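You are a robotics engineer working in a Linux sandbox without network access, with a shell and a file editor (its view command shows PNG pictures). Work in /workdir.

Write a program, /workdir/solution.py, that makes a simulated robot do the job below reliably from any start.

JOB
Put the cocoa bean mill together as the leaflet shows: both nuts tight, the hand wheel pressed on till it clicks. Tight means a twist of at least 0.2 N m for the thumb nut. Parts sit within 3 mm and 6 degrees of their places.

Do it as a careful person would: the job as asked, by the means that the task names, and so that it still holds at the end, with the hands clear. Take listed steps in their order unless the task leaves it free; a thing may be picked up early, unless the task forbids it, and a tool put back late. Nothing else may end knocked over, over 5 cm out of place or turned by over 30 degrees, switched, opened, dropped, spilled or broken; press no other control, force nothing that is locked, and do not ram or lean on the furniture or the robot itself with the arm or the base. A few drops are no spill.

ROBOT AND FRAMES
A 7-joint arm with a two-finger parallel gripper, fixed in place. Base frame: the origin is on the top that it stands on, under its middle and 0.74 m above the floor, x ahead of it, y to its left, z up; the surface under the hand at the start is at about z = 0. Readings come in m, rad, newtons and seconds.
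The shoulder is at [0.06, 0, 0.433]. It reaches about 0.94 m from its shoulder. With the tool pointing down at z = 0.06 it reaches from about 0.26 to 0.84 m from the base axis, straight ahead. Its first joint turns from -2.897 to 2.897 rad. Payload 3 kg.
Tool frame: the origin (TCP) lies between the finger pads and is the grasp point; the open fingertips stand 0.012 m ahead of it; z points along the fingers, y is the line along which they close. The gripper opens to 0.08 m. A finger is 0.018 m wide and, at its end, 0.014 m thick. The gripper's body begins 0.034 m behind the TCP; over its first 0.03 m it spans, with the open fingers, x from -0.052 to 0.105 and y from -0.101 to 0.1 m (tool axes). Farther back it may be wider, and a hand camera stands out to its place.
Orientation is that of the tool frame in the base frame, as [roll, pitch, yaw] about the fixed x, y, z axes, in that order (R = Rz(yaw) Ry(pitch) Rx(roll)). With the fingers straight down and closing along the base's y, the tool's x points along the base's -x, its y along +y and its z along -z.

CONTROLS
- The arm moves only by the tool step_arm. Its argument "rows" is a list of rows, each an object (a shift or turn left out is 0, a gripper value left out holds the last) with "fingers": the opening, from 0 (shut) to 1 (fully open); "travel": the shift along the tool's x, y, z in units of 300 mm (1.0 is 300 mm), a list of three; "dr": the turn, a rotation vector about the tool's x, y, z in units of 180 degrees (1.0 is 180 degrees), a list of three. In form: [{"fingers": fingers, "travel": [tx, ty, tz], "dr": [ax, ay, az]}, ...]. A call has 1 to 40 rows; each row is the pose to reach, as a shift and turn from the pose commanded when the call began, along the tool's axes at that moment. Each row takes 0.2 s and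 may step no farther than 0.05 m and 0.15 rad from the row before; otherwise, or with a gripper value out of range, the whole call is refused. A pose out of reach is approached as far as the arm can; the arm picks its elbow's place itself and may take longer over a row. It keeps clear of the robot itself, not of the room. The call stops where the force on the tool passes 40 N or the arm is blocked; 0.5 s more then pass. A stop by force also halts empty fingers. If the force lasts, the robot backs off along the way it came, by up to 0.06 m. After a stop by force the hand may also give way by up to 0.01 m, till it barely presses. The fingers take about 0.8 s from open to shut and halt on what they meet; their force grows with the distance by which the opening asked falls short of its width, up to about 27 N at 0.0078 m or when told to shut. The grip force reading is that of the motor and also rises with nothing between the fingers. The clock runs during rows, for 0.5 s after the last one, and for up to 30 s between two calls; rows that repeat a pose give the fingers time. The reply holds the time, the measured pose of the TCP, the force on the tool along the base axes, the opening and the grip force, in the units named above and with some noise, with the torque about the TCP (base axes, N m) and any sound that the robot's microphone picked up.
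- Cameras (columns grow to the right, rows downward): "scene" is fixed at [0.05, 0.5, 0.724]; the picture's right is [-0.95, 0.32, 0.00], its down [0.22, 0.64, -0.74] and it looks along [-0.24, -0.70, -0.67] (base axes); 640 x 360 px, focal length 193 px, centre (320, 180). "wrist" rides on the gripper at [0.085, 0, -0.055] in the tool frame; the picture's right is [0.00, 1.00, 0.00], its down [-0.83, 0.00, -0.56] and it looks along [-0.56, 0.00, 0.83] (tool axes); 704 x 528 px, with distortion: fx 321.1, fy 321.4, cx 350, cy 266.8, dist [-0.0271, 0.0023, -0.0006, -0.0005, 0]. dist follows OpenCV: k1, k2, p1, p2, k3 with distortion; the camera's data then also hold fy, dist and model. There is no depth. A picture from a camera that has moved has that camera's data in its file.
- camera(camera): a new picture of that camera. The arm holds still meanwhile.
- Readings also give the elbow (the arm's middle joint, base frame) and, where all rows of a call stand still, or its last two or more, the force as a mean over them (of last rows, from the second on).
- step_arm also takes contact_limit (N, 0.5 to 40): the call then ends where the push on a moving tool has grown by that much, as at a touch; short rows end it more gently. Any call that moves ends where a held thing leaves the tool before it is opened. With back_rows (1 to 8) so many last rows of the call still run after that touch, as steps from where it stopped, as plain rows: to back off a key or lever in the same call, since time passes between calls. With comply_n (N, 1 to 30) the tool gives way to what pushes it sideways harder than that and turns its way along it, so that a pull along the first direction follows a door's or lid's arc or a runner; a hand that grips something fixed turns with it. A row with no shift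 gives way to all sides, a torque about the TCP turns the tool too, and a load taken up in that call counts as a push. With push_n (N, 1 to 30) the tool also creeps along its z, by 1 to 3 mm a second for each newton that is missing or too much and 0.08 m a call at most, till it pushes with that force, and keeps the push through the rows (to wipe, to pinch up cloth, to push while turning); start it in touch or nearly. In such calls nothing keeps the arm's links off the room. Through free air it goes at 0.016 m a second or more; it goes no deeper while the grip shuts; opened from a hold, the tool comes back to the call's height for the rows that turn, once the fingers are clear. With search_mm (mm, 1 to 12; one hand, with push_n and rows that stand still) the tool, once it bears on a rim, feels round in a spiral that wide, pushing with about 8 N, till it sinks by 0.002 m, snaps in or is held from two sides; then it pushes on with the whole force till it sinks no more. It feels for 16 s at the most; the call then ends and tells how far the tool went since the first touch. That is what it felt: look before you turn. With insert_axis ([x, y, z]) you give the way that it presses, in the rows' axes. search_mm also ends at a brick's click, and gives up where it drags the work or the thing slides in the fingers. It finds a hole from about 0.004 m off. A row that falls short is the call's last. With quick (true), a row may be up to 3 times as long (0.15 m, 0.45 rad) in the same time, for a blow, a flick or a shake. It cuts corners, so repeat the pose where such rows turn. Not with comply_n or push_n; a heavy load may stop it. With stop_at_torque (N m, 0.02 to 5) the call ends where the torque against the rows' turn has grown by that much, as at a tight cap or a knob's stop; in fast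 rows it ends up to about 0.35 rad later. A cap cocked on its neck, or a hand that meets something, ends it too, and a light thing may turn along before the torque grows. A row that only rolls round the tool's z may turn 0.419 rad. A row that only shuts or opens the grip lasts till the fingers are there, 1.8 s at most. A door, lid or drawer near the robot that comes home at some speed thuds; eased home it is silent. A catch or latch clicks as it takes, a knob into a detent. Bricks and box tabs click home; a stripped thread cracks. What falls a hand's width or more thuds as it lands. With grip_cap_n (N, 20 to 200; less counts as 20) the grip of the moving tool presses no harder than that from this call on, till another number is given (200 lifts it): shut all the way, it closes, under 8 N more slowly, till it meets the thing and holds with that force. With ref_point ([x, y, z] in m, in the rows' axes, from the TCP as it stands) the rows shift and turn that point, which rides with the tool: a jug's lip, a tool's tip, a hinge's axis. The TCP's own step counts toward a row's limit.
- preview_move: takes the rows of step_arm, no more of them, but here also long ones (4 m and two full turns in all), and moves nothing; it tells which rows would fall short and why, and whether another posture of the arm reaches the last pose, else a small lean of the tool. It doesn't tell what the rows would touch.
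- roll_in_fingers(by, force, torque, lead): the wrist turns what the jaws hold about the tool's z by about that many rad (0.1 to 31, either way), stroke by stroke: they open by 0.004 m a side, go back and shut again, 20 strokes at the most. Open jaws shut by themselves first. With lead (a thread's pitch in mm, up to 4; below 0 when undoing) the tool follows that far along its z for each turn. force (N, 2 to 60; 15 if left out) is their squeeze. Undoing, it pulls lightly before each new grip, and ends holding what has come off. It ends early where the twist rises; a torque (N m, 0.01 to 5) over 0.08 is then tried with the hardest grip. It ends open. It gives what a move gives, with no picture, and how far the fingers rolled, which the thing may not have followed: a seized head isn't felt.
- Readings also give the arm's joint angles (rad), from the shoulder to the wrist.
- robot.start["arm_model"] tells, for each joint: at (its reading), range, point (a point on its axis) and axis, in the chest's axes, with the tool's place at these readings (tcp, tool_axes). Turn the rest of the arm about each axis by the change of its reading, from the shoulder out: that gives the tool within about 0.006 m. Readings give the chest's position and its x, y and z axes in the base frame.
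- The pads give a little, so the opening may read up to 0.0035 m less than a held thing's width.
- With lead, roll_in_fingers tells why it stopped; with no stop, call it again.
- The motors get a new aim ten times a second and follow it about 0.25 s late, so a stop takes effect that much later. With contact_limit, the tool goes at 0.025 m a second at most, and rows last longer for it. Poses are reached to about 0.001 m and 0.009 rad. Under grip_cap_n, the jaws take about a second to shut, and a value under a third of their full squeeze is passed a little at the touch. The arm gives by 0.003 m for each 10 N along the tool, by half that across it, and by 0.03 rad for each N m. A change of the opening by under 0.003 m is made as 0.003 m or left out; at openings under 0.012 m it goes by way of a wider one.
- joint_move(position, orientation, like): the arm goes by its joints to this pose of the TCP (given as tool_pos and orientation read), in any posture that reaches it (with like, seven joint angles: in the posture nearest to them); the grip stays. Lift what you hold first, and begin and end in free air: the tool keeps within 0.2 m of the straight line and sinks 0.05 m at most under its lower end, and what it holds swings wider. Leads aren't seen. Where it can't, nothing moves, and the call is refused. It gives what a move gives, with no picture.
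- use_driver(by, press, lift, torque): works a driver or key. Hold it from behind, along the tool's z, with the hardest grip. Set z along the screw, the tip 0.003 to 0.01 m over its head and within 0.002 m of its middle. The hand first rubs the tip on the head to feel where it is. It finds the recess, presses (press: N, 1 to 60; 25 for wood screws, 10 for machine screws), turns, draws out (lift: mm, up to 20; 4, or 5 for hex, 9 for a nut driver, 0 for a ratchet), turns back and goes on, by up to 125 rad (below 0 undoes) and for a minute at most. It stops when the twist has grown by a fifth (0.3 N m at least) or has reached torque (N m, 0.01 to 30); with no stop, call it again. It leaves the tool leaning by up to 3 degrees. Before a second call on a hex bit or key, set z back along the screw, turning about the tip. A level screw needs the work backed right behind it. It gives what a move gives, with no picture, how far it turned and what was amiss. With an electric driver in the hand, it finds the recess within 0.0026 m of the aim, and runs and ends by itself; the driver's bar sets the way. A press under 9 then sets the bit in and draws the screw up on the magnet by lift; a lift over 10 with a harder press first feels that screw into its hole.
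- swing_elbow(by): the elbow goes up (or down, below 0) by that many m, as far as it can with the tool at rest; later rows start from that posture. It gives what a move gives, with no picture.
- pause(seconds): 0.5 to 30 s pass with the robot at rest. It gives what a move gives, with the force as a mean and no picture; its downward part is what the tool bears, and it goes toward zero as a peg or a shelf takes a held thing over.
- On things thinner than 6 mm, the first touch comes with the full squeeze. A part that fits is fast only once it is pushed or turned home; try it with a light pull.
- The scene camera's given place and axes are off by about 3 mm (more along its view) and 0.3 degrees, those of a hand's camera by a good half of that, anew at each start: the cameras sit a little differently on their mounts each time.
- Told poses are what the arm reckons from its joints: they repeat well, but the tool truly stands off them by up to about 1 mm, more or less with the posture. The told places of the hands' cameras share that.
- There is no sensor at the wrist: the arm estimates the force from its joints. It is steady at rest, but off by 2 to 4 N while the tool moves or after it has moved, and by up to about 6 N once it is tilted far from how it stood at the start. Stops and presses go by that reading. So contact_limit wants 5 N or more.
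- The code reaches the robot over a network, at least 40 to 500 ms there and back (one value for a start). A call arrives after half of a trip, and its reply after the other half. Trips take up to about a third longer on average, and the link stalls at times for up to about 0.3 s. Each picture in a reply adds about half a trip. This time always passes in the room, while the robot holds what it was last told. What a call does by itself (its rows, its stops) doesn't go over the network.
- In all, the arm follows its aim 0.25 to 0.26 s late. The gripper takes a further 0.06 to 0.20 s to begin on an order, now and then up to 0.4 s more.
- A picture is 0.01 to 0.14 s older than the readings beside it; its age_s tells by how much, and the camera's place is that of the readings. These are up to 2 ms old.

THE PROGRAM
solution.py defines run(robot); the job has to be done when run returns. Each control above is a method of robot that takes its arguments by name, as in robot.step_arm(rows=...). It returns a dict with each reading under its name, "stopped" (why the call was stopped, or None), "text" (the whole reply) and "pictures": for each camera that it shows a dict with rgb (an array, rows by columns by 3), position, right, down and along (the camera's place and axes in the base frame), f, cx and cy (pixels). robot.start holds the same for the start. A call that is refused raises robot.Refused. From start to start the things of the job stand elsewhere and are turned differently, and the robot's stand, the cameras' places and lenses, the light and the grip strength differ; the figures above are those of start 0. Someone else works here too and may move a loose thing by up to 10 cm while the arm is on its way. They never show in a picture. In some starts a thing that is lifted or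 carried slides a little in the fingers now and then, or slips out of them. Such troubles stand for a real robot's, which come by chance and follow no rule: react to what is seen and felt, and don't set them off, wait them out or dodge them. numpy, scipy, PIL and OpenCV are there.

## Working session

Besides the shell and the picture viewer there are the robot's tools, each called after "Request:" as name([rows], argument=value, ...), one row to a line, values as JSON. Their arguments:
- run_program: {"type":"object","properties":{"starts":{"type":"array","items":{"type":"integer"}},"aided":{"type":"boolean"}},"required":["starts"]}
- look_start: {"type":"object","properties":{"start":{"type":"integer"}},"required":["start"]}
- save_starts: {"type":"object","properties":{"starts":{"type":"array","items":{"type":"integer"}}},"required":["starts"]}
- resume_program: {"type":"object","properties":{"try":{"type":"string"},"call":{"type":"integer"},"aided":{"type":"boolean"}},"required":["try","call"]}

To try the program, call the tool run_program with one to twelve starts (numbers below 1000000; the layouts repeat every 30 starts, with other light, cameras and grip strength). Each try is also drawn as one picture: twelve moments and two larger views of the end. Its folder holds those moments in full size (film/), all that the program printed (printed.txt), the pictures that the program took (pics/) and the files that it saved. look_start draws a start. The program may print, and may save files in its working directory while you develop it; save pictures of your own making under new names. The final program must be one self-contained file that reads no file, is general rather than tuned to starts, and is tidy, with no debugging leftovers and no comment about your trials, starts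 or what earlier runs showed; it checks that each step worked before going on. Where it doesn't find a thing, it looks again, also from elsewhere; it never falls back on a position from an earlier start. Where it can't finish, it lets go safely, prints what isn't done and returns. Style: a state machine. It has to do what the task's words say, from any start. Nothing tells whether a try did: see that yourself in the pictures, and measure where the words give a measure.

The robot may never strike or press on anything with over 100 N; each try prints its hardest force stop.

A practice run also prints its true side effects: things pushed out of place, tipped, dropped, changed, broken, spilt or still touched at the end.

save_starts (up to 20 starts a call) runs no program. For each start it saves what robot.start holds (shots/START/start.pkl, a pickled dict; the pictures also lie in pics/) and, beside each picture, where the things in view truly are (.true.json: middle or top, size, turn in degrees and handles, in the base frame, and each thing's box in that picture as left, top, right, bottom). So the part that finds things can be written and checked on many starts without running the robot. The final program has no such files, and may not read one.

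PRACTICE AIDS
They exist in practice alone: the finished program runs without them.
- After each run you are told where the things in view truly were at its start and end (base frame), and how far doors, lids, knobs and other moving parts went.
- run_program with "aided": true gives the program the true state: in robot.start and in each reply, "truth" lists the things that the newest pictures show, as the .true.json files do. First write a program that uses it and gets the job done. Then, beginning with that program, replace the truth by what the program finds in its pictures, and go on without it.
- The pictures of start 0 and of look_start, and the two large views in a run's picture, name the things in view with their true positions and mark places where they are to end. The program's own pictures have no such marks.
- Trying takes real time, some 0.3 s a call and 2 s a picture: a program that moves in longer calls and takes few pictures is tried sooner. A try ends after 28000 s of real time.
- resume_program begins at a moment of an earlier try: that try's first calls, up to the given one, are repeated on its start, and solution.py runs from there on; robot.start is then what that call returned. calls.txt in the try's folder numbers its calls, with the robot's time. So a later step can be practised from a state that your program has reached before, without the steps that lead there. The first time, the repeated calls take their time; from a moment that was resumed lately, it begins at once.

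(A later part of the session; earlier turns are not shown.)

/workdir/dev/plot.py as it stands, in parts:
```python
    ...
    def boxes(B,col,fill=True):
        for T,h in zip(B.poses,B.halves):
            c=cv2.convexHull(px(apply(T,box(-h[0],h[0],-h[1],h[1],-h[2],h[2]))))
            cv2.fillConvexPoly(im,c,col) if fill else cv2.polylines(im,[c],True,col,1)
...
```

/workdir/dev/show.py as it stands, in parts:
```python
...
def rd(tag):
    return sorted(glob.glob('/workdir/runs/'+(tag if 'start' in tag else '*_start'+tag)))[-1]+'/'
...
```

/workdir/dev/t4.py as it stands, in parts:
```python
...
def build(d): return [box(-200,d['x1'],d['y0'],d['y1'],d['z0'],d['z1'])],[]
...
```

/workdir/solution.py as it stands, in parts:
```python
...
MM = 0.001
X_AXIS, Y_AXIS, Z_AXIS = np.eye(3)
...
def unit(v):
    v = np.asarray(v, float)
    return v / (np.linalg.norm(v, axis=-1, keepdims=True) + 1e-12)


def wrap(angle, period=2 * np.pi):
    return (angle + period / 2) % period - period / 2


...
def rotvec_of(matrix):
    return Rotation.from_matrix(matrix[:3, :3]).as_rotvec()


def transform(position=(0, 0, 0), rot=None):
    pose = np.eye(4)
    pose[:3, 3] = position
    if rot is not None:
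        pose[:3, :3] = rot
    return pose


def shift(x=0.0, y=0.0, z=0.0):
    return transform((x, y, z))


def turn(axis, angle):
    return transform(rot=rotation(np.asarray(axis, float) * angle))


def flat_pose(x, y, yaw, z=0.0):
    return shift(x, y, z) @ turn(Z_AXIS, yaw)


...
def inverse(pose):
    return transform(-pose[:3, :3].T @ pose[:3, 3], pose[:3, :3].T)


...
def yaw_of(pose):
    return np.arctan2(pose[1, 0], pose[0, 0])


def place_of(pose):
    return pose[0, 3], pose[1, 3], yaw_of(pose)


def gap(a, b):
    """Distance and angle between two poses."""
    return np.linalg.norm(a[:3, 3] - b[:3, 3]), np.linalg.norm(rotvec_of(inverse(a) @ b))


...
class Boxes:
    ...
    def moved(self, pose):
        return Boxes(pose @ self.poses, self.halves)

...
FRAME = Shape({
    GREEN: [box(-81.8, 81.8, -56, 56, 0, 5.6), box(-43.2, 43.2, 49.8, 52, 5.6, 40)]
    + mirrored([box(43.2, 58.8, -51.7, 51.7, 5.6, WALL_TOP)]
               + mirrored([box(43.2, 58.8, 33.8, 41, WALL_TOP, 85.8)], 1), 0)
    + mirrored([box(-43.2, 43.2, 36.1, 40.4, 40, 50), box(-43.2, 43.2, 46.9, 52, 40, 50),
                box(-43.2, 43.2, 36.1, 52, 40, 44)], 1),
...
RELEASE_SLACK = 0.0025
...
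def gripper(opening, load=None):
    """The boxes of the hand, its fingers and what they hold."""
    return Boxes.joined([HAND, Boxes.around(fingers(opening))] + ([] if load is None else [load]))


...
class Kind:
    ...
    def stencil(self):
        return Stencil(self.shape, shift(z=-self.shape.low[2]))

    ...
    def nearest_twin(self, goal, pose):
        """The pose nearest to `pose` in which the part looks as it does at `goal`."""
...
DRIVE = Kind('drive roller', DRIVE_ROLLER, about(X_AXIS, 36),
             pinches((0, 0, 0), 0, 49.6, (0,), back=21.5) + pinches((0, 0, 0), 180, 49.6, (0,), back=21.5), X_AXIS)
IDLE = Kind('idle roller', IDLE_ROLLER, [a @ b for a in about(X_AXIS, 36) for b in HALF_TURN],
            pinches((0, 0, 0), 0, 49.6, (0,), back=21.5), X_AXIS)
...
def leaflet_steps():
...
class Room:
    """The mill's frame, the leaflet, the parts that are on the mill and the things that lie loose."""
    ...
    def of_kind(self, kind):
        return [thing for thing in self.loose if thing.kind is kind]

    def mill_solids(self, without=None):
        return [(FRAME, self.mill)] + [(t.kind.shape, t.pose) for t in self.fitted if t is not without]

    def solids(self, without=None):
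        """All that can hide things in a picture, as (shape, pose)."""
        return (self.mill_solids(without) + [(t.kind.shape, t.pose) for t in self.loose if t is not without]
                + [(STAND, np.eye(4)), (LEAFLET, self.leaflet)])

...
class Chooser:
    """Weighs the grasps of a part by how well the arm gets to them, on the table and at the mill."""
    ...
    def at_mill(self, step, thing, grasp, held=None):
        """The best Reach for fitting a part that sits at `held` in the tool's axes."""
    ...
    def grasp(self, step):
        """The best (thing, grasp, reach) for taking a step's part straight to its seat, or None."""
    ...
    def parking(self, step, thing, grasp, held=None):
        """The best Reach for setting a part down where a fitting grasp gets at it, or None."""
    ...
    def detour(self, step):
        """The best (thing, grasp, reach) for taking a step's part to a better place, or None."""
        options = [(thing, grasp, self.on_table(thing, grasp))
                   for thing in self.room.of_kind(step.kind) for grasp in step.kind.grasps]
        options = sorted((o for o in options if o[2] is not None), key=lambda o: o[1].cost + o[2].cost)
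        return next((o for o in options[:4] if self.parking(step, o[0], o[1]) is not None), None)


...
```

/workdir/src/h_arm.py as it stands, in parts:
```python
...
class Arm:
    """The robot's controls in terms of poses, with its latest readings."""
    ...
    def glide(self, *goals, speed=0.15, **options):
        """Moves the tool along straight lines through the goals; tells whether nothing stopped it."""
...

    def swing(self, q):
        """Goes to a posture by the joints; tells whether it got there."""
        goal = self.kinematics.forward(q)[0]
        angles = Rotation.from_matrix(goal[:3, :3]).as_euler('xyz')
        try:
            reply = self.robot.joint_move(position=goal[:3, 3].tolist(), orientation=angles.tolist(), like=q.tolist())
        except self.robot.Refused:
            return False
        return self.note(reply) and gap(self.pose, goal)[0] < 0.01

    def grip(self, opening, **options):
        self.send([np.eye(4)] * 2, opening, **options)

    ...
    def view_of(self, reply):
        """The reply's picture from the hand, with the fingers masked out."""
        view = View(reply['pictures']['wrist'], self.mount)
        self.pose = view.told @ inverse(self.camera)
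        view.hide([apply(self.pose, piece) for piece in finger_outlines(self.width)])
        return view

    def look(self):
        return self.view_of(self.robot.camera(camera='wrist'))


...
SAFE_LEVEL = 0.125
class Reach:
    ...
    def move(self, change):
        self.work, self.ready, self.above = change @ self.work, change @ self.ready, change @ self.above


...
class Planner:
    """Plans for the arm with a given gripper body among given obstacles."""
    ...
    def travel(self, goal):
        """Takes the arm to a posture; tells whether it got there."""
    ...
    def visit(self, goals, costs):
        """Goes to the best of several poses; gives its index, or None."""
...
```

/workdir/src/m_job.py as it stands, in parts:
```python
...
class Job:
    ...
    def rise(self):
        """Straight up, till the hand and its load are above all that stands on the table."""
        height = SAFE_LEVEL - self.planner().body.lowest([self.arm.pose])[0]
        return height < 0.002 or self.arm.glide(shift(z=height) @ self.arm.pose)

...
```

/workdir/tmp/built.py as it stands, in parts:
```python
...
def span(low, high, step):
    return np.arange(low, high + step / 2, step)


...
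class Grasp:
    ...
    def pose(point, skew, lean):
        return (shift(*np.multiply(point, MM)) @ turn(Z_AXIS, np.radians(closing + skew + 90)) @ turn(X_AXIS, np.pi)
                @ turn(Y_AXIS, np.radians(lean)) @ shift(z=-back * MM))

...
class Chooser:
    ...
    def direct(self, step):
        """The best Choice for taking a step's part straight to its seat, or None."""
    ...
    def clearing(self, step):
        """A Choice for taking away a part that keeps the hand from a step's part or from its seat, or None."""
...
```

```bash
cd /workdir && cat src/m_job.py dev/wrap.py dev/plan1.py dev/show.py
```

```text
# --------------------------------------------------------------------------
# The job, as a state machine: each state does its part and returns the next
# --------------------------------------------------------------------------

class Job:
    MOST_TRIES = 8
    GAZE = turn(X_AXIS, 0.25)
    IN_FINGERS = (0.003, 0.0004, 0.003, 0.01, 0.08, 0.01)

    def __init__(self, robot):
        self.arm, self.room, self.steps = Arm(robot), Room(), leaflet_steps()
        self.chooser = Chooser(self.arm, self.room)
        self.first_view = self.arm.view_of(robot.start)
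        self.thing = self.grasp = self.reach = self.held = None
        self.to_mill = False
        self.trouble = ''

    def run(self):
        state = self.find_mill
        while state is not None:
            state = state()

    @property
    def step(self):
        return self.steps[0]

    def failed(self, trouble, state):
        """Counts a failure against the present step; goes on with `state` while tries are left."""
        self.trouble = trouble
        self.step.tries += 1
        return state if self.step.tries < self.MOST_TRIES else self.give_up

    # ---- moving and looking ----

    def planner(self):
        """For ways above all that stands on the table."""
        load = None if self.held is None else self.thing.kind.shape.boxes.moved(self.held)
        obstacles = self.room.obstacles(None if self.held is None else self.thing, SAFE_LEVEL - 0.025)
        return Planner(self.arm, gripper(self.arm.width, load), obstacles)

    def rise(self):
        """Straight up, till the hand and its load are above all that stands on the table."""
        height = SAFE_LEVEL - self.planner().body.lowest([self.arm.pose])[0]
        return height < 0.002 or self.arm.glide(shift(z=height) @ self.arm.pose)

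    def look_down(self, target, distance):
        """A picture of a point from about straight above, or None."""
        yaw = yaw_of(self.room.mill)
        leans = [(0.0, 0.0)] + list(itertools.product((0.25, 0.5), np.arange(8) * np.pi / 4))
        options = list(itertools.product(leans, np.arange(12) * np.pi / 6))
        goals = [shift(*target) @ turn((np.cos(side), np.sin(side), 0), tilt) @ turn(Z_AXIS, yaw + roll)
                 @ shift(z=distance) @ turn(X_AXIS, np.pi) @ inverse(self.arm.camera @ self.GAZE)
                 for (tilt, side), roll in options]
        costs = np.array([3 * tilt + 1.5 * abs(np.sin(roll)) for (tilt, _), roll in options])
        return None if self.planner().visit(goals, costs) is None else self.arm.look()

    def see_mill(self, view):
        """Ties the mill's place to the arm's present posture."""
        others = [(t.kind.shape, t.pose) for t in self.room.fitted + self.room.loose]
        fit = fit_shape(FRAME, self.room.mill, [view], (0.001, 0.001, 0.0006, 0.002, 0.002, 0.003), (5, 3, 2, 1.5), others)
        if fit.score > 0.3:
            for thing in self.room.fitted:
                thing.pose = fit.pose @ inverse(self.room.mill) @ thing.pose
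            self.room.mill = fit.pose

    def see_held(self, view):
        """Measures how the part sits in the fingers; tells whether it is there."""
        tool = self.arm.pose
        fit = fit_shape(self.thing.kind.shape, tool @ self.held, [view], self.IN_FINGERS, (14, 9, 5, 3, 2, 1.5), axes=tool)
        if fit.score > 0.3:
            self.held, self.thing.pose = inverse(tool) @ fit.pose, fit.pose
        return fit.score > 0.3

    def see_thing(self, view):
        """Brings the place of the thing to be taken up to date; tells whether it is in the picture."""
        thing = self.thing
        others = self.room.solids(without=thing)
        fit = fit_shape(thing.kind.shape, thing.pose, [view], (0.004, 0.004, 0, 0, 0, 0.05), (8, 5, 3, 2, 1.5), others)
        if fit.score > 0.35:
            thing.pose = fit.pose
        return fit.score > 0.35

    def is_holding(self):
        return abs(self.arm.width + 0.001 - self.grasp.width) < 0.004

    # ---- getting to know the table ----

    def find_mill(self):
        """Looks for the frame in the first picture and then all round, and makes sure of it from above."""
        home = shift(z=max(0.0, 0.36 - self.arm.pose[2, 3])) @ self.arm.pose
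        for yaw in (None, 0.5, -0.5, 1.0, 0.0, 0.25, -0.25, 0.75, -0.75):
            if yaw is not None and self.planner().visit([home @ turn(Z_AXIS, yaw * np.pi)], np.zeros(1)) is None:
                continue
            guesses = Finder([self.first_view if yaw is None else self.arm.look()]).find(MILLS, [], least=0.58)
            if guesses:
                self.room.mill = guesses[0]
                view = self.look_down(guesses[0][:3, 3], 0.5)
                found = [] if view is None else Finder([view]).find(MILLS, [])
                if found:
                    self.room.mill, self.first_view = found[0], view
                    return self.find_leaflet
        self.trouble = 'the frame was not found'
        return self.give_up

    def find_leaflet(self):
        room = self.room
        for y in (None, 0.15, -0.15):
            view = self.first_view if y is None else self.look_down(apply(room.mill, (0, y, 0)), 0.55)
            room.leaflet = None if view is None else Finder([view]).leaflet(room.mill)
            if room.leaflet is not None:
                if apply(inverse(room.mill), room.leaflet[:3, 3])[1] < 0:
                    room.mill = room.mill @ turn(Z_AXIS, np.pi)
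                return self.calibrate
        self.trouble = 'the leaflet was not found'
        return self.give_up

    def calibrate(self):
        """Learns the camera's place on the hand, and the frame's on the table, from pictures all round the frame."""
        arm, room, views = self.arm, self.room, [self.first_view]
        for yaw in np.radians([45, 135, 225, 315]):
            goals = [room.mill @ turn(Z_AXIS, yaw + aside) @ shift(out, 0, height) @ turn(X_AXIS, np.pi)
                     for aside in (0, -0.4, 0.4) for out, height in ((0.06, 0.16), (0.02, 0.16), (0.04, 0.21))]
            if self.planner().visit(goals, 0.3 * np.arange(len(goals))) is not None:
                arm.rest()
                views.append(arm.look())
        fit = fit_shape(FRAME, room.mill, views, (0.01, 0.01, 0, 0, 0, 0.05), (14, 10, 7, 5, 3, 2, 2, 1.5, 1.5),
                        mount=arm.mount)
        if len(views) < 3 or fit.score < 0.35:
            room.leaflet = None
            return self.failed('the frame could not be measured', self.find_mill)
        room.mill, arm.mount = fit.pose, fit.mount
        return self.survey

    def survey(self):
        """Finds all loose things afresh, in pictures from high above."""
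        room = self.room
        self.rise()
        sway = 0.05 * (self.step.tries % 3) * np.array([1, -1, 0])
        views = [self.look_down(apply(room.mill, (x, -0.04, 0) + sway), 0.48) for x in (-0.3, 0, 0.3)]
        finder = Finder([view for view in views if view is not None])
        room.loose, room.bare = [], finder.bare_table(room.mill)
        for kind in (RESTS, DRIVE, IDLE, HOPPERS, PANS, WHEELS, BLOCKS, BARS, NUTS):
            count = 1 if kind is RESTS else sum(step.kind is kind for step in self.steps)
            poses = []
            if count and kind in (DRIVE, IDLE) and room.of_kind(RESTS):
                rollers = [(t.kind.shape, t.pose) for t in room.of_kind(DRIVE)]
                poses = [finder.roller_on_rest(kind, room.of_kind(RESTS)[0].pose, rollers)]
                poses = [pose for pose in poses if pose is not None]
            if count and not poses:
                poses = finder.find(kind, room.solids(), count)
            room.loose += [Thing(kind, pose) for pose in poses]
        return self.choose

    # ---- taking a part ----

    def choose(self):
        if not self.steps:
            return self.finish
        if not self.room.of_kind(self.step.kind):
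            return self.failed('the part was not found', self.survey)
        choice = self.chooser.grasp(self.step)
        self.to_mill = choice is not None
        choice = choice or self.chooser.detour(self.step)
        if choice is None:
            return self.failed('the hand cannot get at the part', self.survey)
        self.thing, self.grasp, self.reach = choice
        return self.approach

    def approach(self):
        """Goes above the part and then close to it, looking each time where it is now."""
        arm, thing = self.arm, self.thing
        arm.grip(self.grasp.opening)
        if not self.planner().travel(self.reach.q):
            return self.failed('there is no way to the part', self.survey)
        planned = thing.pose
        for near in (False, True):
            if near and not arm.glide(thing.pose @ inverse(planned) @ self.reach.ready):
                return self.failed('something is in the way', self.survey)
            arm.rest()
            if not self.see_thing(arm.look()):
                return self.failed('the part is not where it was', self.survey)
        self.reach.work = thing.pose @ inverse(planned) @ self.reach.work
        return self.pick

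    def pick(self):
        arm, work = self.arm, self.reach.work
        arm.glide(shift(z=0.018) @ work, speed=0.05)
        if not arm.glide(work, speed=0.025, contact_limit=8) and gap(arm.pose, work)[0] > 0.002:
            return self.failed('the fingers met something', self.survey)
        arm.grip(0.0)
        if not self.is_holding():
            arm.grip(self.grasp.opening)
            return self.failed('the fingers missed the part', self.survey)
        self.held = inverse(work) @ self.thing.pose
        self.held = inverse(arm.pose) @ self.thing.pose
        self.held[1, 3] = inverse(self.grasp.pose)[1, 3]
        arm.glide(shift(z=0.02) @ arm.pose, speed=0.05)
        self.rise()
        if not self.is_holding() or not self.see_held(arm.look()):
            return self.lost
        return self.carry if self.to_mill else self.set_down

    def lost(self):
        self.held = None
        self.arm.grip(self.grasp.opening)
        return self.failed('the part slipped from the fingers', self.survey)

    def set_down(self):
        """Stands the part where it can be taken as the mill needs it."""
        arm = self.arm
        grasp = Grasp(inverse(self.held), self.grasp.width, RELEASE_SLACK, 0, False)
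        reach = self.chooser.parking(self.step, self.thing, grasp)
        if reach is None or not self.planner().travel(reach.q):
            self.trouble = 'there is no place to set the part down'
            return self.give_up
        arm.glide(shift(z=0.012) @ reach.work)
        arm.glide(shift(z=-0.003) @ reach.work, speed=0.025, contact_limit=5)
        self.thing.pose = reach.work @ self.held
        self.held = None
        arm.grip(self.grasp.opening)
        self.rise()
        return self.choose

    # ---- putting it on the mill ----

    def carry(self):
        self.reach = self.chooser.at_mill(self.step, self.thing, self.grasp, self.held)
        if self.reach is None:
            return self.failed('the part sits badly in the fingers', self.set_down)
        if not self.planner().travel(self.reach.q) or not self.arm.glide(self.reach.ready):
            return self.failed('there is no way to the mill', self.set_down) if self.is_holding() else self.lost
        return self.fit

    def aim(self):
        """The tool's pose that has the part on its seat."""
        part = self.arm.pose @ self.held
        return self.step.kind.nearest_twin(self.room.mill @ self.step.seat, part) @ inverse(self.held)

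    def fit(self):
        arm, step = self.arm, self.step
        way = self.room.mill[:3, :3] @ step.way
        for out in (0.012, 0.003):
            arm.glide(shift(*((step.entry + out) * way)) @ self.aim(), speed=0.04)
            arm.rest()
            view = arm.look()
            if not self.is_holding() or not self.see_held(view):
                return self.lost
            self.see_mill(view)
        goal = self.aim()
        arm.glide(shift(*((step.entry + 0.001) * way)) @ goal, shift(*((step.short - 0.0015) * way)) @ goal,
                  speed=0.025, contact_limit=10)
        return getattr(self, step.securing)

    def release(self):
        self.thing.pose, self.held = self.arm.pose @ self.held, None
        self.arm.grip(self.grasp.width + 2 * RELEASE_SLACK)
        self.room.loose.remove(self.thing)
        self.room.fitted.append(self.thing)
        self.arm.glide(shift(z=0.035) @ self.arm.pose, speed=0.06)
        self.rise()
        return self.check

    def tighten(self):
        for _ in range(4):
            self.arm.note(self.arm.robot.roll_in_fingers(by=20, force=20, torque=0.4, lead=1.25))
            if 'twist' in self.arm.text:
                break
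        return self.release

    def press(self):
        return None

    def push_home(self):
        return None

    def check(self):
        view = self.arm.look()
        fit = fit_shape(self.thing.kind.shape, self.thing.pose, [view], (0.002, 0.002, 0.003, 0.03, 0.03, 0.03),
                        (8, 5, 3, 2, 1.5), self.room.mill_solids(without=self.thing))
        self.thing.pose = fit.pose
        self.steps.pop(0)
        return self.choose

    # ---- the end ----

    def finish(self):
        print('The mill is put together.')

    def give_up(self):
        print('Not done: %s (%s).' % (', '.join(step.name for step in self.steps), self.trouble))


def run(robot):
    Job(robot).run()


# ======================= development wrapper =======================
import pickle, time, traceback
np.set_printoptions(suppress=True, precision=1, linewidth=200)
DEV = dict(n=0, calls=0, job=None, pic=None, truth=None, clock=0)
OPTS = globals().get('OPTS', {})
def rel(T):
    job = DEV['job']; M = job.room.mill if job.room.mill is not None else np.eye(4)
    P = inverse(M) @ T
    return '%s' % (P[:3, 3] * 1000)
class Spy:
    def __init__(s, robot): s.r = robot; s.Refused = robot.Refused; s.start = robot.start
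    def __getattr__(s, k):
        f = getattr(s.r, k)
        def g(**kw):
            DEV['calls'] += 1
            try: r = f(**kw)
            except s.Refused as e:
                print('   REFUSED', k, str(e)[:200]); raise
            if k == 'camera':
                DEV['n'] += 1; DEV['pic'] = dict(r['pictures']['wrist']); DEV['truth'] = r.get('truth')
                job = DEV['job']
                pickle.dump(dict(pic=DEV['pic'], truth=DEV['truth'], width=job.arm.width, mount=job.arm.mount, camera=job.arm.camera, mill=job.room.mill, held=job.held, q=job.arm.q,
                                 loose=[(t.kind.name, t.pose) for t in job.room.loose], fitted=[(t.kind.name, t.pose) for t in job.room.fitted], leaflet=job.room.leaflet,
                                 thing=None if job.thing is None else (job.thing.kind.name, job.thing.pose)), open('p%03d.pkl' % DEV['n'], 'wb'))
            else:
                DEV['clock'] = r['clock']
                T = transform(r['tool_pos'])
                extra = {a: b for a, b in kw.items() if a not in ('rows', 'position', 'orientation', 'like', 'seconds')}
                txt = ' | '.join(l for l in r['text'].split('\n') if not l.startswith(('clock', 'tool_pos', 'orientation', 'wrist_force', 'moment', 'grip_', 'joint angles', 'elbow', 'chest', 'mean force', 'joints allow')) and l.strip())
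                if extra or r.get('stopped') or OPTS.get('verbose') or 'sound' in txt or 'reach' in txt:
                    print('   #%d %s %s -> %s F%s w%.1f %s' % (DEV['calls'], k, extra, rel(T), np.array(r['wrist_force']), r['grip_width'] * 1000, txt[:400]))
            return r
        return g
_fit_shape = fit_shape
def fit_shape(shape, pose, views, *a, **kw):
    fit = _fit_shape(shape, pose, views, *a, **kw)
    who = traceback.extract_stack(limit=2)[0].name
    if who not in ('find', 'roller_on_rest', '<listcomp>'):
        name = [k.name for k in (BLOCKS,BARS,NUTS,DRIVE,IDLE,WHEELS,HOPPERS,PANS,RESTS,MILLS) if k.shape is shape][0]
        pickle.dump((DEV['n'], name, fit.pose, who), open('fits.pkl', 'ab'))
        d = inverse(kw['axes']) if kw.get('axes') is not None else inverse(DEV['job'].room.mill)
        a_, b_ = d @ pose, d @ fit.pose
        print('   p%03d %s score %.2f n %d at %s moved %s rot %s' % (DEV['n'], who, fit.score, fit.samples, b_[:3, 3] * 1000, (b_[:3, 3] - a_[:3, 3]) * 1000, np.degrees(rotvec_of(b_ @ inverse(a_)))))
    return fit
def run(robot):
    job = DEV['job'] = Job(Spy(robot))
    state = job.find_mill; t0 = time.time()
    while state is not None:
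        print('[%s] %s t=%.0f #%d real %.0f %s' % (state.__name__, job.steps[0].name if job.steps else '', DEV['clock'], DEV['calls'], time.time() - t0, job.trouble), flush=True)
        job.trouble = job.trouble if state.__name__ == 'give_up' else ''
        if OPTS.get('until') and job.steps and job.steps[0].name == OPTS['until']: break
        state = state()
from det2 import *
class FakeArm:
    def __init__(s,start):
        s.kinematics=Kinematics(start); s.q=np.array(start['joint angles'])
ST=pickle.load(open(glob.glob('/workdir/shots/*/start.pkl')[0],'rb'))
def full_room(s):
    R=true_room(s); f='tmp/bare%d.pk'%s
    if not os.path.exists(f): pickle.dump(Finder([loadv(f,CAL[s][1]) for f in sorted(glob.glob(rundir(s)+'s?.pkl'))]).bare_table(R.mill),open(f,'wb'))
    R.bare=pickle.load(open(f,'rb')); return R
def short(n): return n.replace('bearing ','').replace('clamp ','').replace('thumb ','').replace('left ','L').replace('right ','R').replace('hand ','').replace('bean ','').replace('nib ','')
if __name__=='__main__':
  for s in map(int,sys.argv[1:]):
    R=full_room(s); arm=FakeArm(ST); C=Chooser(arm,R); out=[]; t0=time.time()
    for st in leaflet_steps():
        for tries in range(5):
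            c=C.direct(st) or C.detour(st) or C.clearing(st)
            if c is None:
                th=R.of_kind(st.kind)[0]; out.append('%s:NONE(seat %d at %s r%.2f)'%(short(st.name),C.seat_is_free(st,th),np.round(apply(inverse(R.mill),th.pose[:3,3])[:2]*1000).astype(int),np.hypot(*th.pose[:2,3]))); break
            th=c.thing
            if c.to_mill: break
            p=C.parking(th,c.grasp.held,c.grasp.width)
            out.append(('' if th.kind is st.kind else short(st.name)+'<')+short(th.kind.name)+'*%.1f'%c.reach.cost+('NOPARK' if p is None else ''))
            if p is None: break
            th.pose=p.work@c.grasp.held
        else: out.append('LOOP'); th=R.of_kind(st.kind)[0]
        R.loose.remove(th); th.pose=R.mill@st.seat; R.fitted.append(th)
    print(s,'%.0fs'%(time.time()-t0),' '.join(out),flush=True)
from lib import *
KINDS={k.name:k for k in (BLOCKS,BARS,NUTS,DRIVE,IDLE,WHEELS,HOPPERS,PANS,RESTS,MILLS)}
def rd(tag):
    return sorted(glob.glob('/workdir/runs/'+(tag if 'start' in tag else '*_start'+tag)))[-1]+'/'
def pic(tag,n):
    D=pickle.load(open(rd(tag)+'p%03d.pkl'%n,'rb')); v=View(D['pic'],D['mount']); v.tool=v.told@inverse(D['camera'])
    v.hide([apply(v.tool,p) for p in finger_outlines(D['width'])]); v.D=D; v.name='%s p%d'%(tag,n); return v
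def room_of(v):
    R=Room(); R.mill=v.D['mill']; R.leaflet=v.D['leaflet']; R.loose=[Thing(KINDS[n],p) for n,p in v.D['loose']]; R.fitted=[Thing(KINDS[n],p) for n,p in v.D['fitted']]; return R
def fits(tag):
    f=rd(tag)+'fits.pkl'; out=[]
    if os.path.exists(f):
        with open(f,'rb') as h:
            while True:
                try: out.append(pickle.load(h))
                except EOFError: break
    return out
if __name__=='__main__':
    ims=[]; full='-f' in sys.argv; raw='-r' in sys.argv; size=400
    for a in [a for a in sys.argv[1:] if not a.startswith('-')]:
        tag,ns=a.split(':')
        for n in map(int,ns.split(',')):
            v=pic(tag,n); F=[(KINDS[k].shape,p) for i,k,p,w in fits(tag) if i==n]
            if not F and v.D['thing']:
                k=KINDS[v.D['thing'][0]]; F=[(k.shape,v.tool@v.D['held'] if v.D['held'] is not None else v.D['thing'][1])]
            if full:
                im=np.ascontiguousarray(v.rgb[...,::-1]).copy()
                for sh,T in ([] if raw else F):
                    e=Edges(sh,T,v,[o for o in F if o[0] is not sh],step=3); e.place(T)
                    for p in e.pixels: cv2.circle(im,(int(p[0]*16),int(p[1]*16)),10,(255,0,255),-1,cv2.LINE_AA,4)
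                cv2.putText(im,v.name,(3,14),0,0.5,(0,255,255),1); ims.append(im)
            else: ims.append(overlay(v,F,size=size,pad=40))
    grid(ims,min(len(ims),2 if full else 4))
```

View /workdir/start0/pics/000_wrist.png

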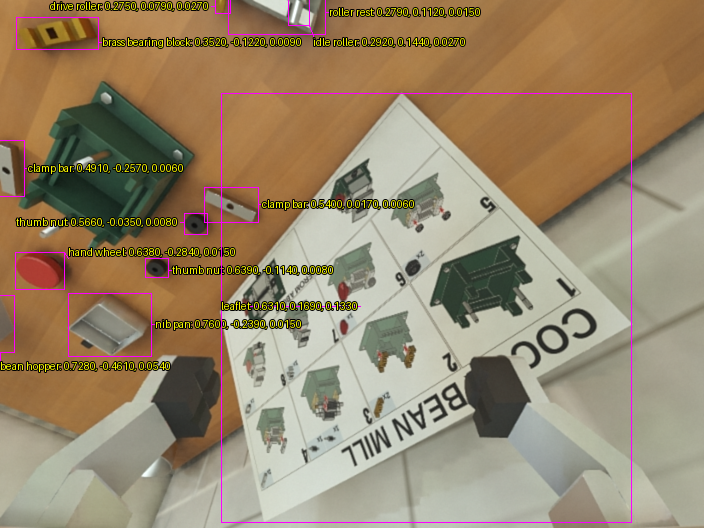

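View /workdir/start0/pics/000_scene.png

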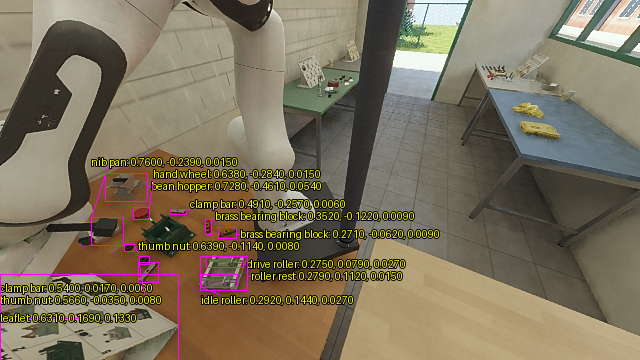

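```bash
cd /workdir && python3 - <<'EOF'
import re
p='src/h_arm.py'; s=open(p).read()
s=s.replace('''    def swing(self, q):''','''    def creep(self, *goals, limit=10):
        """Like glide, but slowly, and it ends at a touch."""
        return self.glide(*goals, speed=0.025, contact_limit=limit)

    def swing(self, q):''')
open(p,'w').write(s)

p='src/m_job.py'; s=open(p).read()
head,rest=s.split("    # ---- getting to know the table ----")
know,_=rest.split("    # ---- taking a part ----")
head='''

# --------------------------------------------------------------------------
# The job, as a state machine: each state does its part and returns the next
# --------------------------------------------------------------------------

class Job:
    MOST_TRIES = 8
    GAZE = turn(X_AXIS, 0.25)

    def __init__(self, robot):
        self.arm, self.room, self.steps = Arm(robot), Room(), leaflet_steps()
        self.chooser = Chooser(self.arm, self.room)
        self.first_view = self.arm.view_of(robot.start)
        self.thing = self.grasp = self.reach = self.held = self.site = None
        self.to_mill = False
        self.trouble = ''

    def run(self):
        state = self.find_mill
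        while state is not None:
            state = state()

    @property
    def step(self):
        return self.steps[0]

    def failed(self, trouble, state):
        """Counts a failure against the present step; goes on with `state` while tries are left."""
        self.trouble = trouble
        self.step.tries += 1
        return state if self.step.tries < self.MOST_TRIES else self.give_up

    # ---- moving ----

    def planner(self):
        """For ways above all that stands on the table."""
        load = None if self.held is None else self.thing.kind.shape.boxes.moved(self.held)
        obstacles = self.room.obstacles([] if self.held is None else [self.thing], SAFE_LEVEL - 0.025)
        return Planner(self.arm, gripper(self.arm.width, load), obstacles)

    def retreat(self):
        """Goes back the way it came, till the hand and its load are above all that stands on the table."""
        arm, reach = self.arm, self.reach
        lead = reach.ready[:3, 3] - reach.work[:3, 3]
        left = (reach.ready[:3, 3] - arm.pose[:3, 3]) @ unit(lead)
        if left > MM:
            arm.glide(shift(*(left * unit(lead))) @ arm.pose, speed=0.05)
        arm.glide(reach.above, speed=0.12)

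    # ---- looking ----

    def look_down(self, target, distance):
        """A picture of a point from about straight above, or None."""
        yaw = yaw_of(self.room.mill)
        leans = [(0.0, 0.0)] + list(itertools.product((0.25, 0.5), np.arange(8) * np.pi / 4))
        options = list(itertools.product(leans, np.arange(12) * np.pi / 6))
        goals = [shift(*target) @ turn((np.cos(side), np.sin(side), 0), tilt) @ turn(Z_AXIS, yaw + roll)
                 @ shift(z=distance) @ turn(X_AXIS, np.pi) @ inverse(self.arm.camera @ self.GAZE)
                 for (tilt, side), roll in options]
        costs = np.array([3 * tilt + 1.5 * abs(np.sin(roll)) for (tilt, _), roll in options])
        return None if self.planner().visit(goals, costs) is None else self.arm.look()

    def steady_view(self):
        self.arm.rest()
        return self.arm.look()

    def see_mill(self, view):
        """Measures the mill's place as the arm reckons it in its present posture; tells whether it is there."""
        others = [(t.kind.shape, t.pose) for t in self.room.fitted + self.room.loose]
        fit = fit_shape(FRAME, self.site, [view], (0.001, 0.001, 0.0006, 0.002, 0.002, 0.003), (5, 3, 2, 1.5), others)
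        if fit.score > 0.25:
            self.site = fit.pose
        return fit.score > 0.25

    def see_held(self, view):
        """Measures how the part sits in the fingers; tells whether it was made out."""
        tool, kind = self.arm.pose, self.thing.kind
        pitches = [0] if kind in (DRIVE, IDLE) else span(-0.3, 0.3, 0.03)
        ranges = span(-0.008, 0.008, MM), [0], span(-0.004, 0.008, MM), [0], pitches, [0]
        fit = search_shape(kind.shape, tool @ self.held, view, ranges, (0.002, 0.0005, 0.002, 0.01, 0.05, 0.01),
                           self.room.mill_solids(), tool)
        if fit.score > 0.35:
            self.held = inverse(tool) @ fit.pose
        self.thing.pose = tool @ self.held
        return fit.score > 0.35

    def see_thing(self, view):
        """Brings the place of the thing to be taken up to date; tells whether it is in the picture."""
        thing = self.thing
        ranges = span(-0.004, 0.004, MM), span(-0.004, 0.004, MM), [0], [0], [0], span(-0.06, 0.06, 0.03)
        fit = search_shape(thing.kind.shape, thing.pose, view, ranges, (0.002, 0.002, 0, 0, 0, 0.03), self.room.solids(thing))
        if fit.score > 0.35:
            self.reach.move(fit.pose @ inverse(thing.pose))
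            thing.pose = fit.pose
        return fit.score > 0.35

    def is_holding(self):
        return abs(self.arm.width + 0.001 - self.grasp.width) < min(0.004, 0.7 * self.grasp.width)

'''
know=know.replace("        self.rise()\n","")
tail='''    # ---- taking a part ----

    def choose(self):
        if not self.steps:
            return self.finish
        if not self.room.of_kind(self.step.kind):
            return self.failed('the part was not found', self.survey)
        choice = self.chooser.direct(self.step) or self.chooser.detour(self.step) or self.chooser.clearing(self.step)
        if choice is None:
            return self.failed('the hand cannot get at the part or its seat', self.survey)
        self.thing, self.grasp, self.reach, self.to_mill = choice.thing, choice.grasp, choice.reach, choice.to_mill
        return self.approach

    def approach(self):
        """Goes above the part and then close to it, looking each time where it is now."""
        arm = self.arm
        arm.grip(self.grasp.opening)
        if not self.planner().travel(self.reach.q):
            return self.failed('there is no way to the part', self.survey)
        if not self.see_thing(self.steady_view()):
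            return self.failed('the part is not where it was', self.survey)
        if not arm.creep(self.reach.ready) or not self.see_thing(self.steady_view()):
            return self.failed('the way to the part is not as it was', self.back_off)
        return self.pick

    def back_off(self):
        self.retreat()
        return self.survey

    def pick(self):
        arm, work = self.arm, self.reach.work
        if not arm.creep(shift(z=0.018) @ work, work, limit=8) and gap(arm.pose, work)[0] > 0.002:
            return self.failed('the fingers met something', self.back_off)
        arm.grip(0.0)
        if not self.is_holding():
            arm.grip(self.grasp.opening)
            return self.failed('the fingers missed the part', self.back_off)
        self.held = inverse(arm.pose) @ work @ self.grasp.held
        self.held[1, 3] = self.grasp.held[1, 3]
        self.retreat()
        if not self.is_holding():
            return self.lost
        self.see_held(arm.look())
        return self.carry if self.to_mill else self.set_down

    def lost(self):
        self.held = None
        self.arm.grip(self.grasp.opening)
        return self.failed('the part slipped from the fingers', self.survey)

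    def set_down(self):
        """Stands the part where it can be taken as the mill needs it."""
        arm = self.arm
        self.reach = self.chooser.parking(self.thing, self.held, self.grasp.width)
        if self.reach is None or not self.planner().travel(self.reach.q):
            self.trouble = 'there is no place to set the part down'
            return self.give_up
        arm.creep(self.reach.ready, shift(z=-0.003) @ self.reach.work, limit=6)
        self.thing.pose, self.held = flat_pose(*place_of(arm.pose @ self.held)) @ self.thing.kind.stencil.lie, None
        arm.grip(self.grasp.width + 0.008)
        self.retreat()
        return self.choose

    # ---- putting it on the mill ----

    def carry(self):
        self.reach = self.chooser.at_mill(self.step, self.thing, self.held, self.grasp.width)
        if self.reach is None:
            return self.failed('the part sits badly in the fingers', self.set_down)
        if not self.planner().travel(self.reach.q) or not self.arm.creep(self.reach.ready):
            return self.failed('there is no way to the mill', self.set_down) if self.is_holding() else self.lost
        self.site = self.room.mill
        return self.line_up

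    @property
    def way(self):
        return self.site[:3, :3] @ self.step.way

    def aim(self, out):
        """The tool's pose that has the part that far out from its seat."""
        seat = self.step.kind.nearest_twin(self.site @ self.step.seat, self.arm.pose @ self.held)
        return shift(*(out * self.way)) @ seat @ inverse(self.held)

    def depth_left(self):
        return ((self.arm.pose @ self.held)[:3, 3] - (self.site @ self.step.seat)[:3, 3]) @ self.way

    def line_up(self):
        for out in (0.012, 0.003):
            self.arm.creep(self.aim(self.step.entry + out))
            view = self.steady_view()
            if not self.is_holding():
                return self.lost
            self.see_held(view)
            self.see_mill(view)
        return self.insert

    def insert(self):
        step = self.step
        self.arm.creep(self.aim(step.entry + MM), self.aim(step.short - 0.0015))
        print('   depth left %.1f' % (self.depth_left() / MM))
        return getattr(self, step.securing)

    def release(self):
        self.thing.pose, self.held = self.room.mill @ inverse(self.site) @ self.arm.pose @ self.held, None
        self.arm.grip(self.grasp.width + 2 * RELEASE_SLACK)
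        self.room.loose.remove(self.thing)
        self.room.fitted.append(self.thing)
        self.retreat()
        return self.check

    def tighten(self):
        return None

    def press(self):
        return None

    def push_home(self):
        return None

    def check(self):
        view = self.steady_view()
        fit = fit_shape(self.thing.kind.shape, self.thing.pose, [view], (0.002, 0.002, 0.003, 0.03, 0.03, 0.03),
                        (5, 3, 2, 1.5), self.room.mill_solids(without=self.thing))
        self.thing.pose = fit.pose
        self.steps.pop(0)
        return self.choose

    # ---- the end ----

    def finish(self):
        print('The mill is put together.')

    def give_up(self):
        print('Not done: %s (%s).' % (', '.join(step.name for step in self.steps), self.trouble))


def run(robot):
    Job(robot).run()
'''
open(p,'w').write(head+"    # ---- getting to know the table ----"+know+tail)
EOF
cat > dev/wrap.py <<'EOF'


# ======================= development wrapper =======================
import pickle, time, traceback, io, base64, zlib
np.set_printoptions(suppress=True, precision=1, linewidth=200)
DEV = dict(n=0, calls=0, job=None, pic=None, truth=None, clock=0, inner=0)
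OPTS = globals().get('OPTS', {})
ALL_KINDS = [v for v in list(globals().values()) if isinstance(v, Kind)]
def rel(T):
    job = DEV['job']; M = job.room.mill if job.room.mill is not None else np.eye(4)
    P = inverse(M) @ T
    return '%s' % (P[:3, 3] * 1000)
def plain(o, memo):
    """job state as plain data"""
    if isinstance(o, Kind): return ('K', o.name)
    if isinstance(o, (View, Spy)): return ('V', None)
    if isinstance(o, np.ndarray): return ('A', o.tolist())
    if isinstance(o, np.generic): return ('V', o.item())
    if isinstance(o, (list, tuple)): return ('L', [plain(x, memo) for x in o])
    if isinstance(o, dict): return ('D', {k: plain(x, memo) for k, x in o.items()})
    if hasattr(o, '__dict__'):
        if id(o) in memo: return ('R', id(o))
        memo[id(o)] = 1
        return ('O', id(o), type(o).__name__, {k: plain(v, memo) for k, v in o.__dict__.items()})
    return ('V', o)
def unplain(d, memo):
    t = d[0]
    if t == 'K': return [k for k in ALL_KINDS if k.name == d[1]][0]
    if t == 'V': return d[1]
    if t == 'A': return np.array(d[1])
    if t == 'L': return [unplain(x, memo) for x in d[1]]
    if t == 'D': return {k: unplain(x, memo) for k, x in d[1].items()}
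    if t == 'R': return memo[d[1]]
    o = memo[d[1]] = object.__new__(globals()[d[2]])
    for k, v in d[3].items(): o.__dict__[k] = unplain(v, memo)
    return o
class Spy:
    def __init__(s, robot): s.r = robot; s.Refused = robot.Refused; s.start = robot.start
    def __getattr__(s, k):
        f = getattr(s.r, k)
        def g(**kw):
            DEV['calls'] += 1
            try: r = f(**kw)
            except s.Refused as e:
                print('   REFUSED', k, str(e)[:200]); raise
            if k == 'camera':
                DEV['n'] += 1; DEV['pic'] = dict(r['pictures']['wrist']); DEV['truth'] = r.get('truth')
                job = DEV['job']
                D = dict(DEV['pic']); D['jpg'] = cv2.imencode('.png', D.pop('rgb'))[1].tobytes()
                pickle.dump(dict(pic=D, truth=DEV['truth'], width=job.arm.width, mount=job.arm.mount, camera=job.arm.camera, mill=job.room.mill, held=job.held, q=job.arm.q, site=job.site,
                                 loose=[(t.kind.name, t.pose) for t in job.room.loose], fitted=[(t.kind.name, t.pose) for t in job.room.fitted], leaflet=job.room.leaflet,
                                 thing=None if job.thing is None else (job.thing.kind.name, job.thing.pose)), open('p%03d.pkl' % DEV['n'], 'wb'))
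            elif 'tool_pos' in r:
                DEV['clock'] = r['clock']
                T = transform(r['tool_pos'])
                extra = {a: (np.round(b, 3).tolist()) for a, b in kw.items() if a not in ('rows', 'position', 'orientation', 'like', 'seconds')}
                txt = ' | '.join(l for l in r['text'].split('\n') if not l.startswith(('clock', 'tool_pos', 'orientation', 'wrist_force', 'moment', 'grip_', 'joint angles', 'elbow', 'chest', 'mean force', 'joints allow')) and l.strip())
                if OPTS.get('verbose') or extra or txt:
                    print('   #%d %s %s -> %s F%s w%.1f %s' % (DEV['calls'], k, extra or '', rel(T), np.array(r['wrist_force']), r['grip_width'] * 1000, txt[:600]))
                if OPTS.get('keys') and k != 'step_arm' and k != 'joint_move' and k != 'pause': print({a: b for a, b in r.items() if a not in ('text', 'pictures', 'truth')})
            return r
        return g
def logged(f, seek):
    def g(shape, pose, *a, **kw):
        DEV['inner'] += 1
        try: fit = f(shape, pose, *a, **kw)
        finally: DEV['inner'] -= 1
        who = traceback.extract_stack(limit=2)[0].name
        if not DEV['inner'] and who not in ('find', 'roller_on_rest', '<listcomp>') and DEV['job'] is not None:
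            name = [k.name for k in ALL_KINDS if k.shape is shape][0]
            pickle.dump((DEV['n'], name, fit.pose, who), open('fits.pkl', 'ab'))
            d = inverse(DEV['job'].arm.pose) if who == 'see_held' else inverse(DEV['job'].room.mill)
            a_, b_ = d @ pose, d @ fit.pose
            print('   p%03d %s %.2f n%d at %s moved %s rot %s' % (DEV['n'], who, fit.score, fit.samples, b_[:3, 3] * 1000, (b_[:3, 3] - a_[:3, 3]) * 1000, np.degrees(rotvec_of(b_ @ inverse(a_)))))
        return fit
    return g
fit_shape, search_shape = logged(fit_shape, 0), logged(search_shape, 1)
def run(robot):
    if OPTS.get('snap'):
        snap = pickle.loads(zlib.decompress(base64.b64decode(OPTS['snap'])))
        job = DEV['job'] = unplain(snap['job'], {}); job.arm.robot = Spy(robot); DEV['calls'] = snap['calls']; DEV['n'] = snap['n']
        fresh = leaflet_steps()
        for k, v in OPTS.get('defaults', {}).items(): job.__dict__.setdefault(k, v)
        job.steps[:] = [[f for f in fresh if f.name == s.name][0] for s in job.steps]
        state = getattr(job, OPTS.get('state') or snap['state'])
    else:
        job = DEV['job'] = Job(Spy(robot)); state = job.find_mill
    t0 = time.time()
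    import sys
    out, log = sys.stdout, open('log.txt', 'w')
    notes = []
    sys.stdout = log
    try:
        while state is not None:
            line = '[%s] %s t=%.0f #%d real %.0f %s' % (state.__name__, job.steps[0].name if job.steps else '', DEV['clock'], DEV['calls'], time.time() - t0, job.trouble)
            print(line, flush=True)
            if job.trouble: notes.append(line)
            pickle.dump(dict(job=plain(job, {}), calls=DEV['calls'], n=DEV['n'], state=state.__name__), open('s%03d_%s.pkl' % (DEV['calls'], state.__name__), 'wb'))
            job.trouble = job.trouble if state.__name__ == 'give_up' else ''
            if OPTS.get('until') and job.steps and OPTS['until'] in (job.steps[0].name, state.__name__): break
            state = job.advance(state) if hasattr(job, 'advance') else state()
    except Exception:
        notes.append(traceback.format_exc()[-1200:]); print(traceback.format_exc())
    finally:
        sys.stdout = out; log.close()
    print('\n'.join(notes[-8:] + [line]))
EOF
cat > dev/build.py <<'EOF'
import sys,glob,pickle,zlib,base64,ast,os
src=''.join(open(f).read() for f in sorted(glob.glob('/workdir/src/*.py')))
a=sys.argv[1] if len(sys.argv)>1 else 'dict()'
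if a!='final':
    o=eval(a)
    if 'resume' in o:
        tag,call=o.pop('resume')[:2]
        fs=sorted(glob.glob('/workdir/runs/%s*/s%s*.pkl'%(tag,call if isinstance(call,str) else '%03d_'%call)),key=os.path.getmtime); f=fs[-1]; print(f)
        o['snap']=base64.b64encode(zlib.compress(open(f,'rb').read())).decode()
    extra=open('/workdir/dev/'+o.pop('extra')).read() if 'extra' in o else ''
    src+='\nOPTS = %r\n'%o+open('/workdir/dev/wrap.py').read()+'\n'+extra
ast.parse(src); open('/workdir/solution.py','w').write(src)
EOF
cat > build.sh <<'EOF'
#!/bin/bash
cd /workdir && python3 dev/build.py "$@"
EOF
python3 - <<'EOF'
p='/workdir/dev/show.py'; s=open(p).read()
s=s.replace("D=pickle.load(open(rd(tag)+'p%03d.pkl'%n,'rb')); v=View","D=pickle.load(open(rd(tag)+'p%03d.pkl'%n,'rb'))\n    if 'jpg' in D['pic']: D['pic']['rgb']=cv2.imdecode(np.frombuffer(D['pic'].pop('jpg'),np.uint8),1)\n    v=View")
s=s.replace("    return sorted(glob.glob('/workdir/runs/'+(tag if 'start' in tag else '*_start'+tag)))[-1]+'/'","    return sorted(glob.glob('/workdir/runs/'+(tag+'*' if len(tag)==3 and tag[0]=='0' or tag[0]=='r' and 0 else tag[1:]+'_*' if tag[0]=='r' else '*_start'+tag)))[-1]+'/'")
open(p,'w').write(s)
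EOF
./build.sh "dict(verbose=1,keys=1)"; df -h /workdir | tail -1; du -sh runs; ls runs | tail -5; cat dev/lib.py | head -30
```

```text
/dev/vda        252G  2.3G   79G   3% /
786M	runs
013_start26
013_start27
013_start28
013_start29
014_start12
import glob, pickle, json, os, sys
_src=''.join(open(f).read() for f in sorted(glob.glob('/workdir/src/*.py')))
open('/workdir/tmp/built.py','w').write(_src)
exec(compile(_src,'/workdir/tmp/built.py','exec'))
np.set_printoptions(suppress=True,precision=4,linewidth=170)
def load(path,mount=None):
    v=View(pickle.load(open(path+'.pkl','rb'))['pic'],mount); v.name=path.split('/')[-1]; return v
def fingers_mask(v):
    m=np.ones((528,704),np.uint8)
    cv2.fillPoly(m,[np.array([[0,528],[0,470],[160,345],[228,345],[242,400],[220,445],[150,528]]),np.array([[704,528],[704,470],[540,345],[472,345],[458,400],[480,445],[550,528]]),np.array([[0,505],[704,505],[704,528],[0,528]])],0)
    v.free=m>0
def overlay(v,items,size=600,pad=25,gain=0.75,center=None):
    E=[]
    for sh,T in items:
        e=Edges(sh,T,v,[o for o in items if o[0] is not sh or o[1] is not T],step=1.5); e.place(T); E.append(e.pixels)
    P=np.vstack(E)
    if len(P)==0: P=np.array([[0,0],[704,528.]])
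    Q=E[0] if len(E[0]) else P
    c=(Q.min(0)+Q.max(0))/2; h=(Q.max(0)-Q.min(0)).max()/2+pad; s=size/(2*h)
    M=np.array([[s,0,size/2-s*c[0]],[0,s,size/2-s*c[1]]])
    im=cv2.warpAffine((255*(v.rgb[...,::-1]/255.)**gain).astype(np.uint8),M,(size,size),flags=cv2.INTER_CUBIC)
    for p in P@M[:,:2].T+M[:,2]: cv2.circle(im,(int(p[0]*16),int(p[1]*16)),12,(255,0,255),-1,cv2.LINE_AA,4)
    cv2.putText(im,getattr(v,'name',''),(3,14),0,0.5,(0,255,255),1)
    return im
def grid(ims,n,out='/workdir/tmp/a.png'):
    ims=list(ims)
    while len(ims)%n: ims.append(ims[0]*0)
    cv2.imwrite(out,np.vstack([np.hstack(ims[i:i+n]) for i in range(0,len(ims),n)]))
def dimfit(build,dims,free,T,views,mount=None,fitmount=False,posefree=(0,1,5),reaches=(5,4,3,2,2,1.5,1.5),others=(),verbose=True):
    """build(dims)->(solids,lines)"""
```

Request:
run_program(starts=[12], aided=true)

```text
start 12: the program ran to its end; ended at 164 s after 122 calls; force stops 0; side effects: mill idle is still touched; picture: runs/015_start12/film.png
truly, at the start (base frame, m): brass bearing block middle [0.355, 0.172, 0.009], turned 102.0 degrees; clamp bar middle [0.382, 0.344, 0.006], turned 4.0 degrees; brass bearing block middle [0.33, 0.3, 0.009], turned -141.0 degrees; clamp bar middle [0.633, 0.205, 0.006], turned 5.0 degrees; drive roller middle [0.308, -0.021, 0.027], turned -23.0 degrees; idle roller middle [0.244, -0.003, 0.027], turned -23.0 degrees; bean hopper middle [0.718, 0.57, 0.054], turned -152.0 degrees; nib pan middle [0.528, 0.522, 0.015], turned 12.0 degrees; thumb nut middle [0.691, 0.139, 0.008], turned -69.0 degrees; thumb nut middle [0.755, 0.301, 0.008], turned -37.0 degrees; hand wheel middle [0.679, 0.393, 0.015], turned 172.0 degrees; leaflet middle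 [0.202, 0.478, 0.133], turned 42.0 degrees
truly, at the end (base frame, m): brass bearing block middle [0.504, 0.318, 0.071], turned 45.0 degrees; clamp bar middle [0.382, 0.344, 0.006], turned 4.0 degrees; brass bearing block middle [0.431, 0.246, 0.071], turned -135.0 degrees; clamp bar middle [0.633, 0.205, 0.006], turned 5.0 degrees; drive roller middle [0.488, 0.275, 0.075], turned -45.0 degrees; idle roller middle [0.244, -0.004, 0.225], turned -25.0 degrees; bean hopper middle [0.718, 0.57, 0.054], turned -152.0 degrees; nib pan middle [0.528, 0.522, 0.015], turned 12.0 degrees; thumb nut middle [0.691, 0.139, 0.008], turned -69.0 degrees; hand wheel middle [0.679, 0.393, 0.015], turned 172.0 degrees; roller rest middle [0.275, -0.017, 0.015], turned 67.0 degrees
[set_down] idle roller t=162 #119 real 169 there is no way to the mill
[give_up] idle roller t=162 #122 real 173 there is no place to set the part down
[give_up] idle roller t=162 #122 real 173 there is no place to set the part down
```

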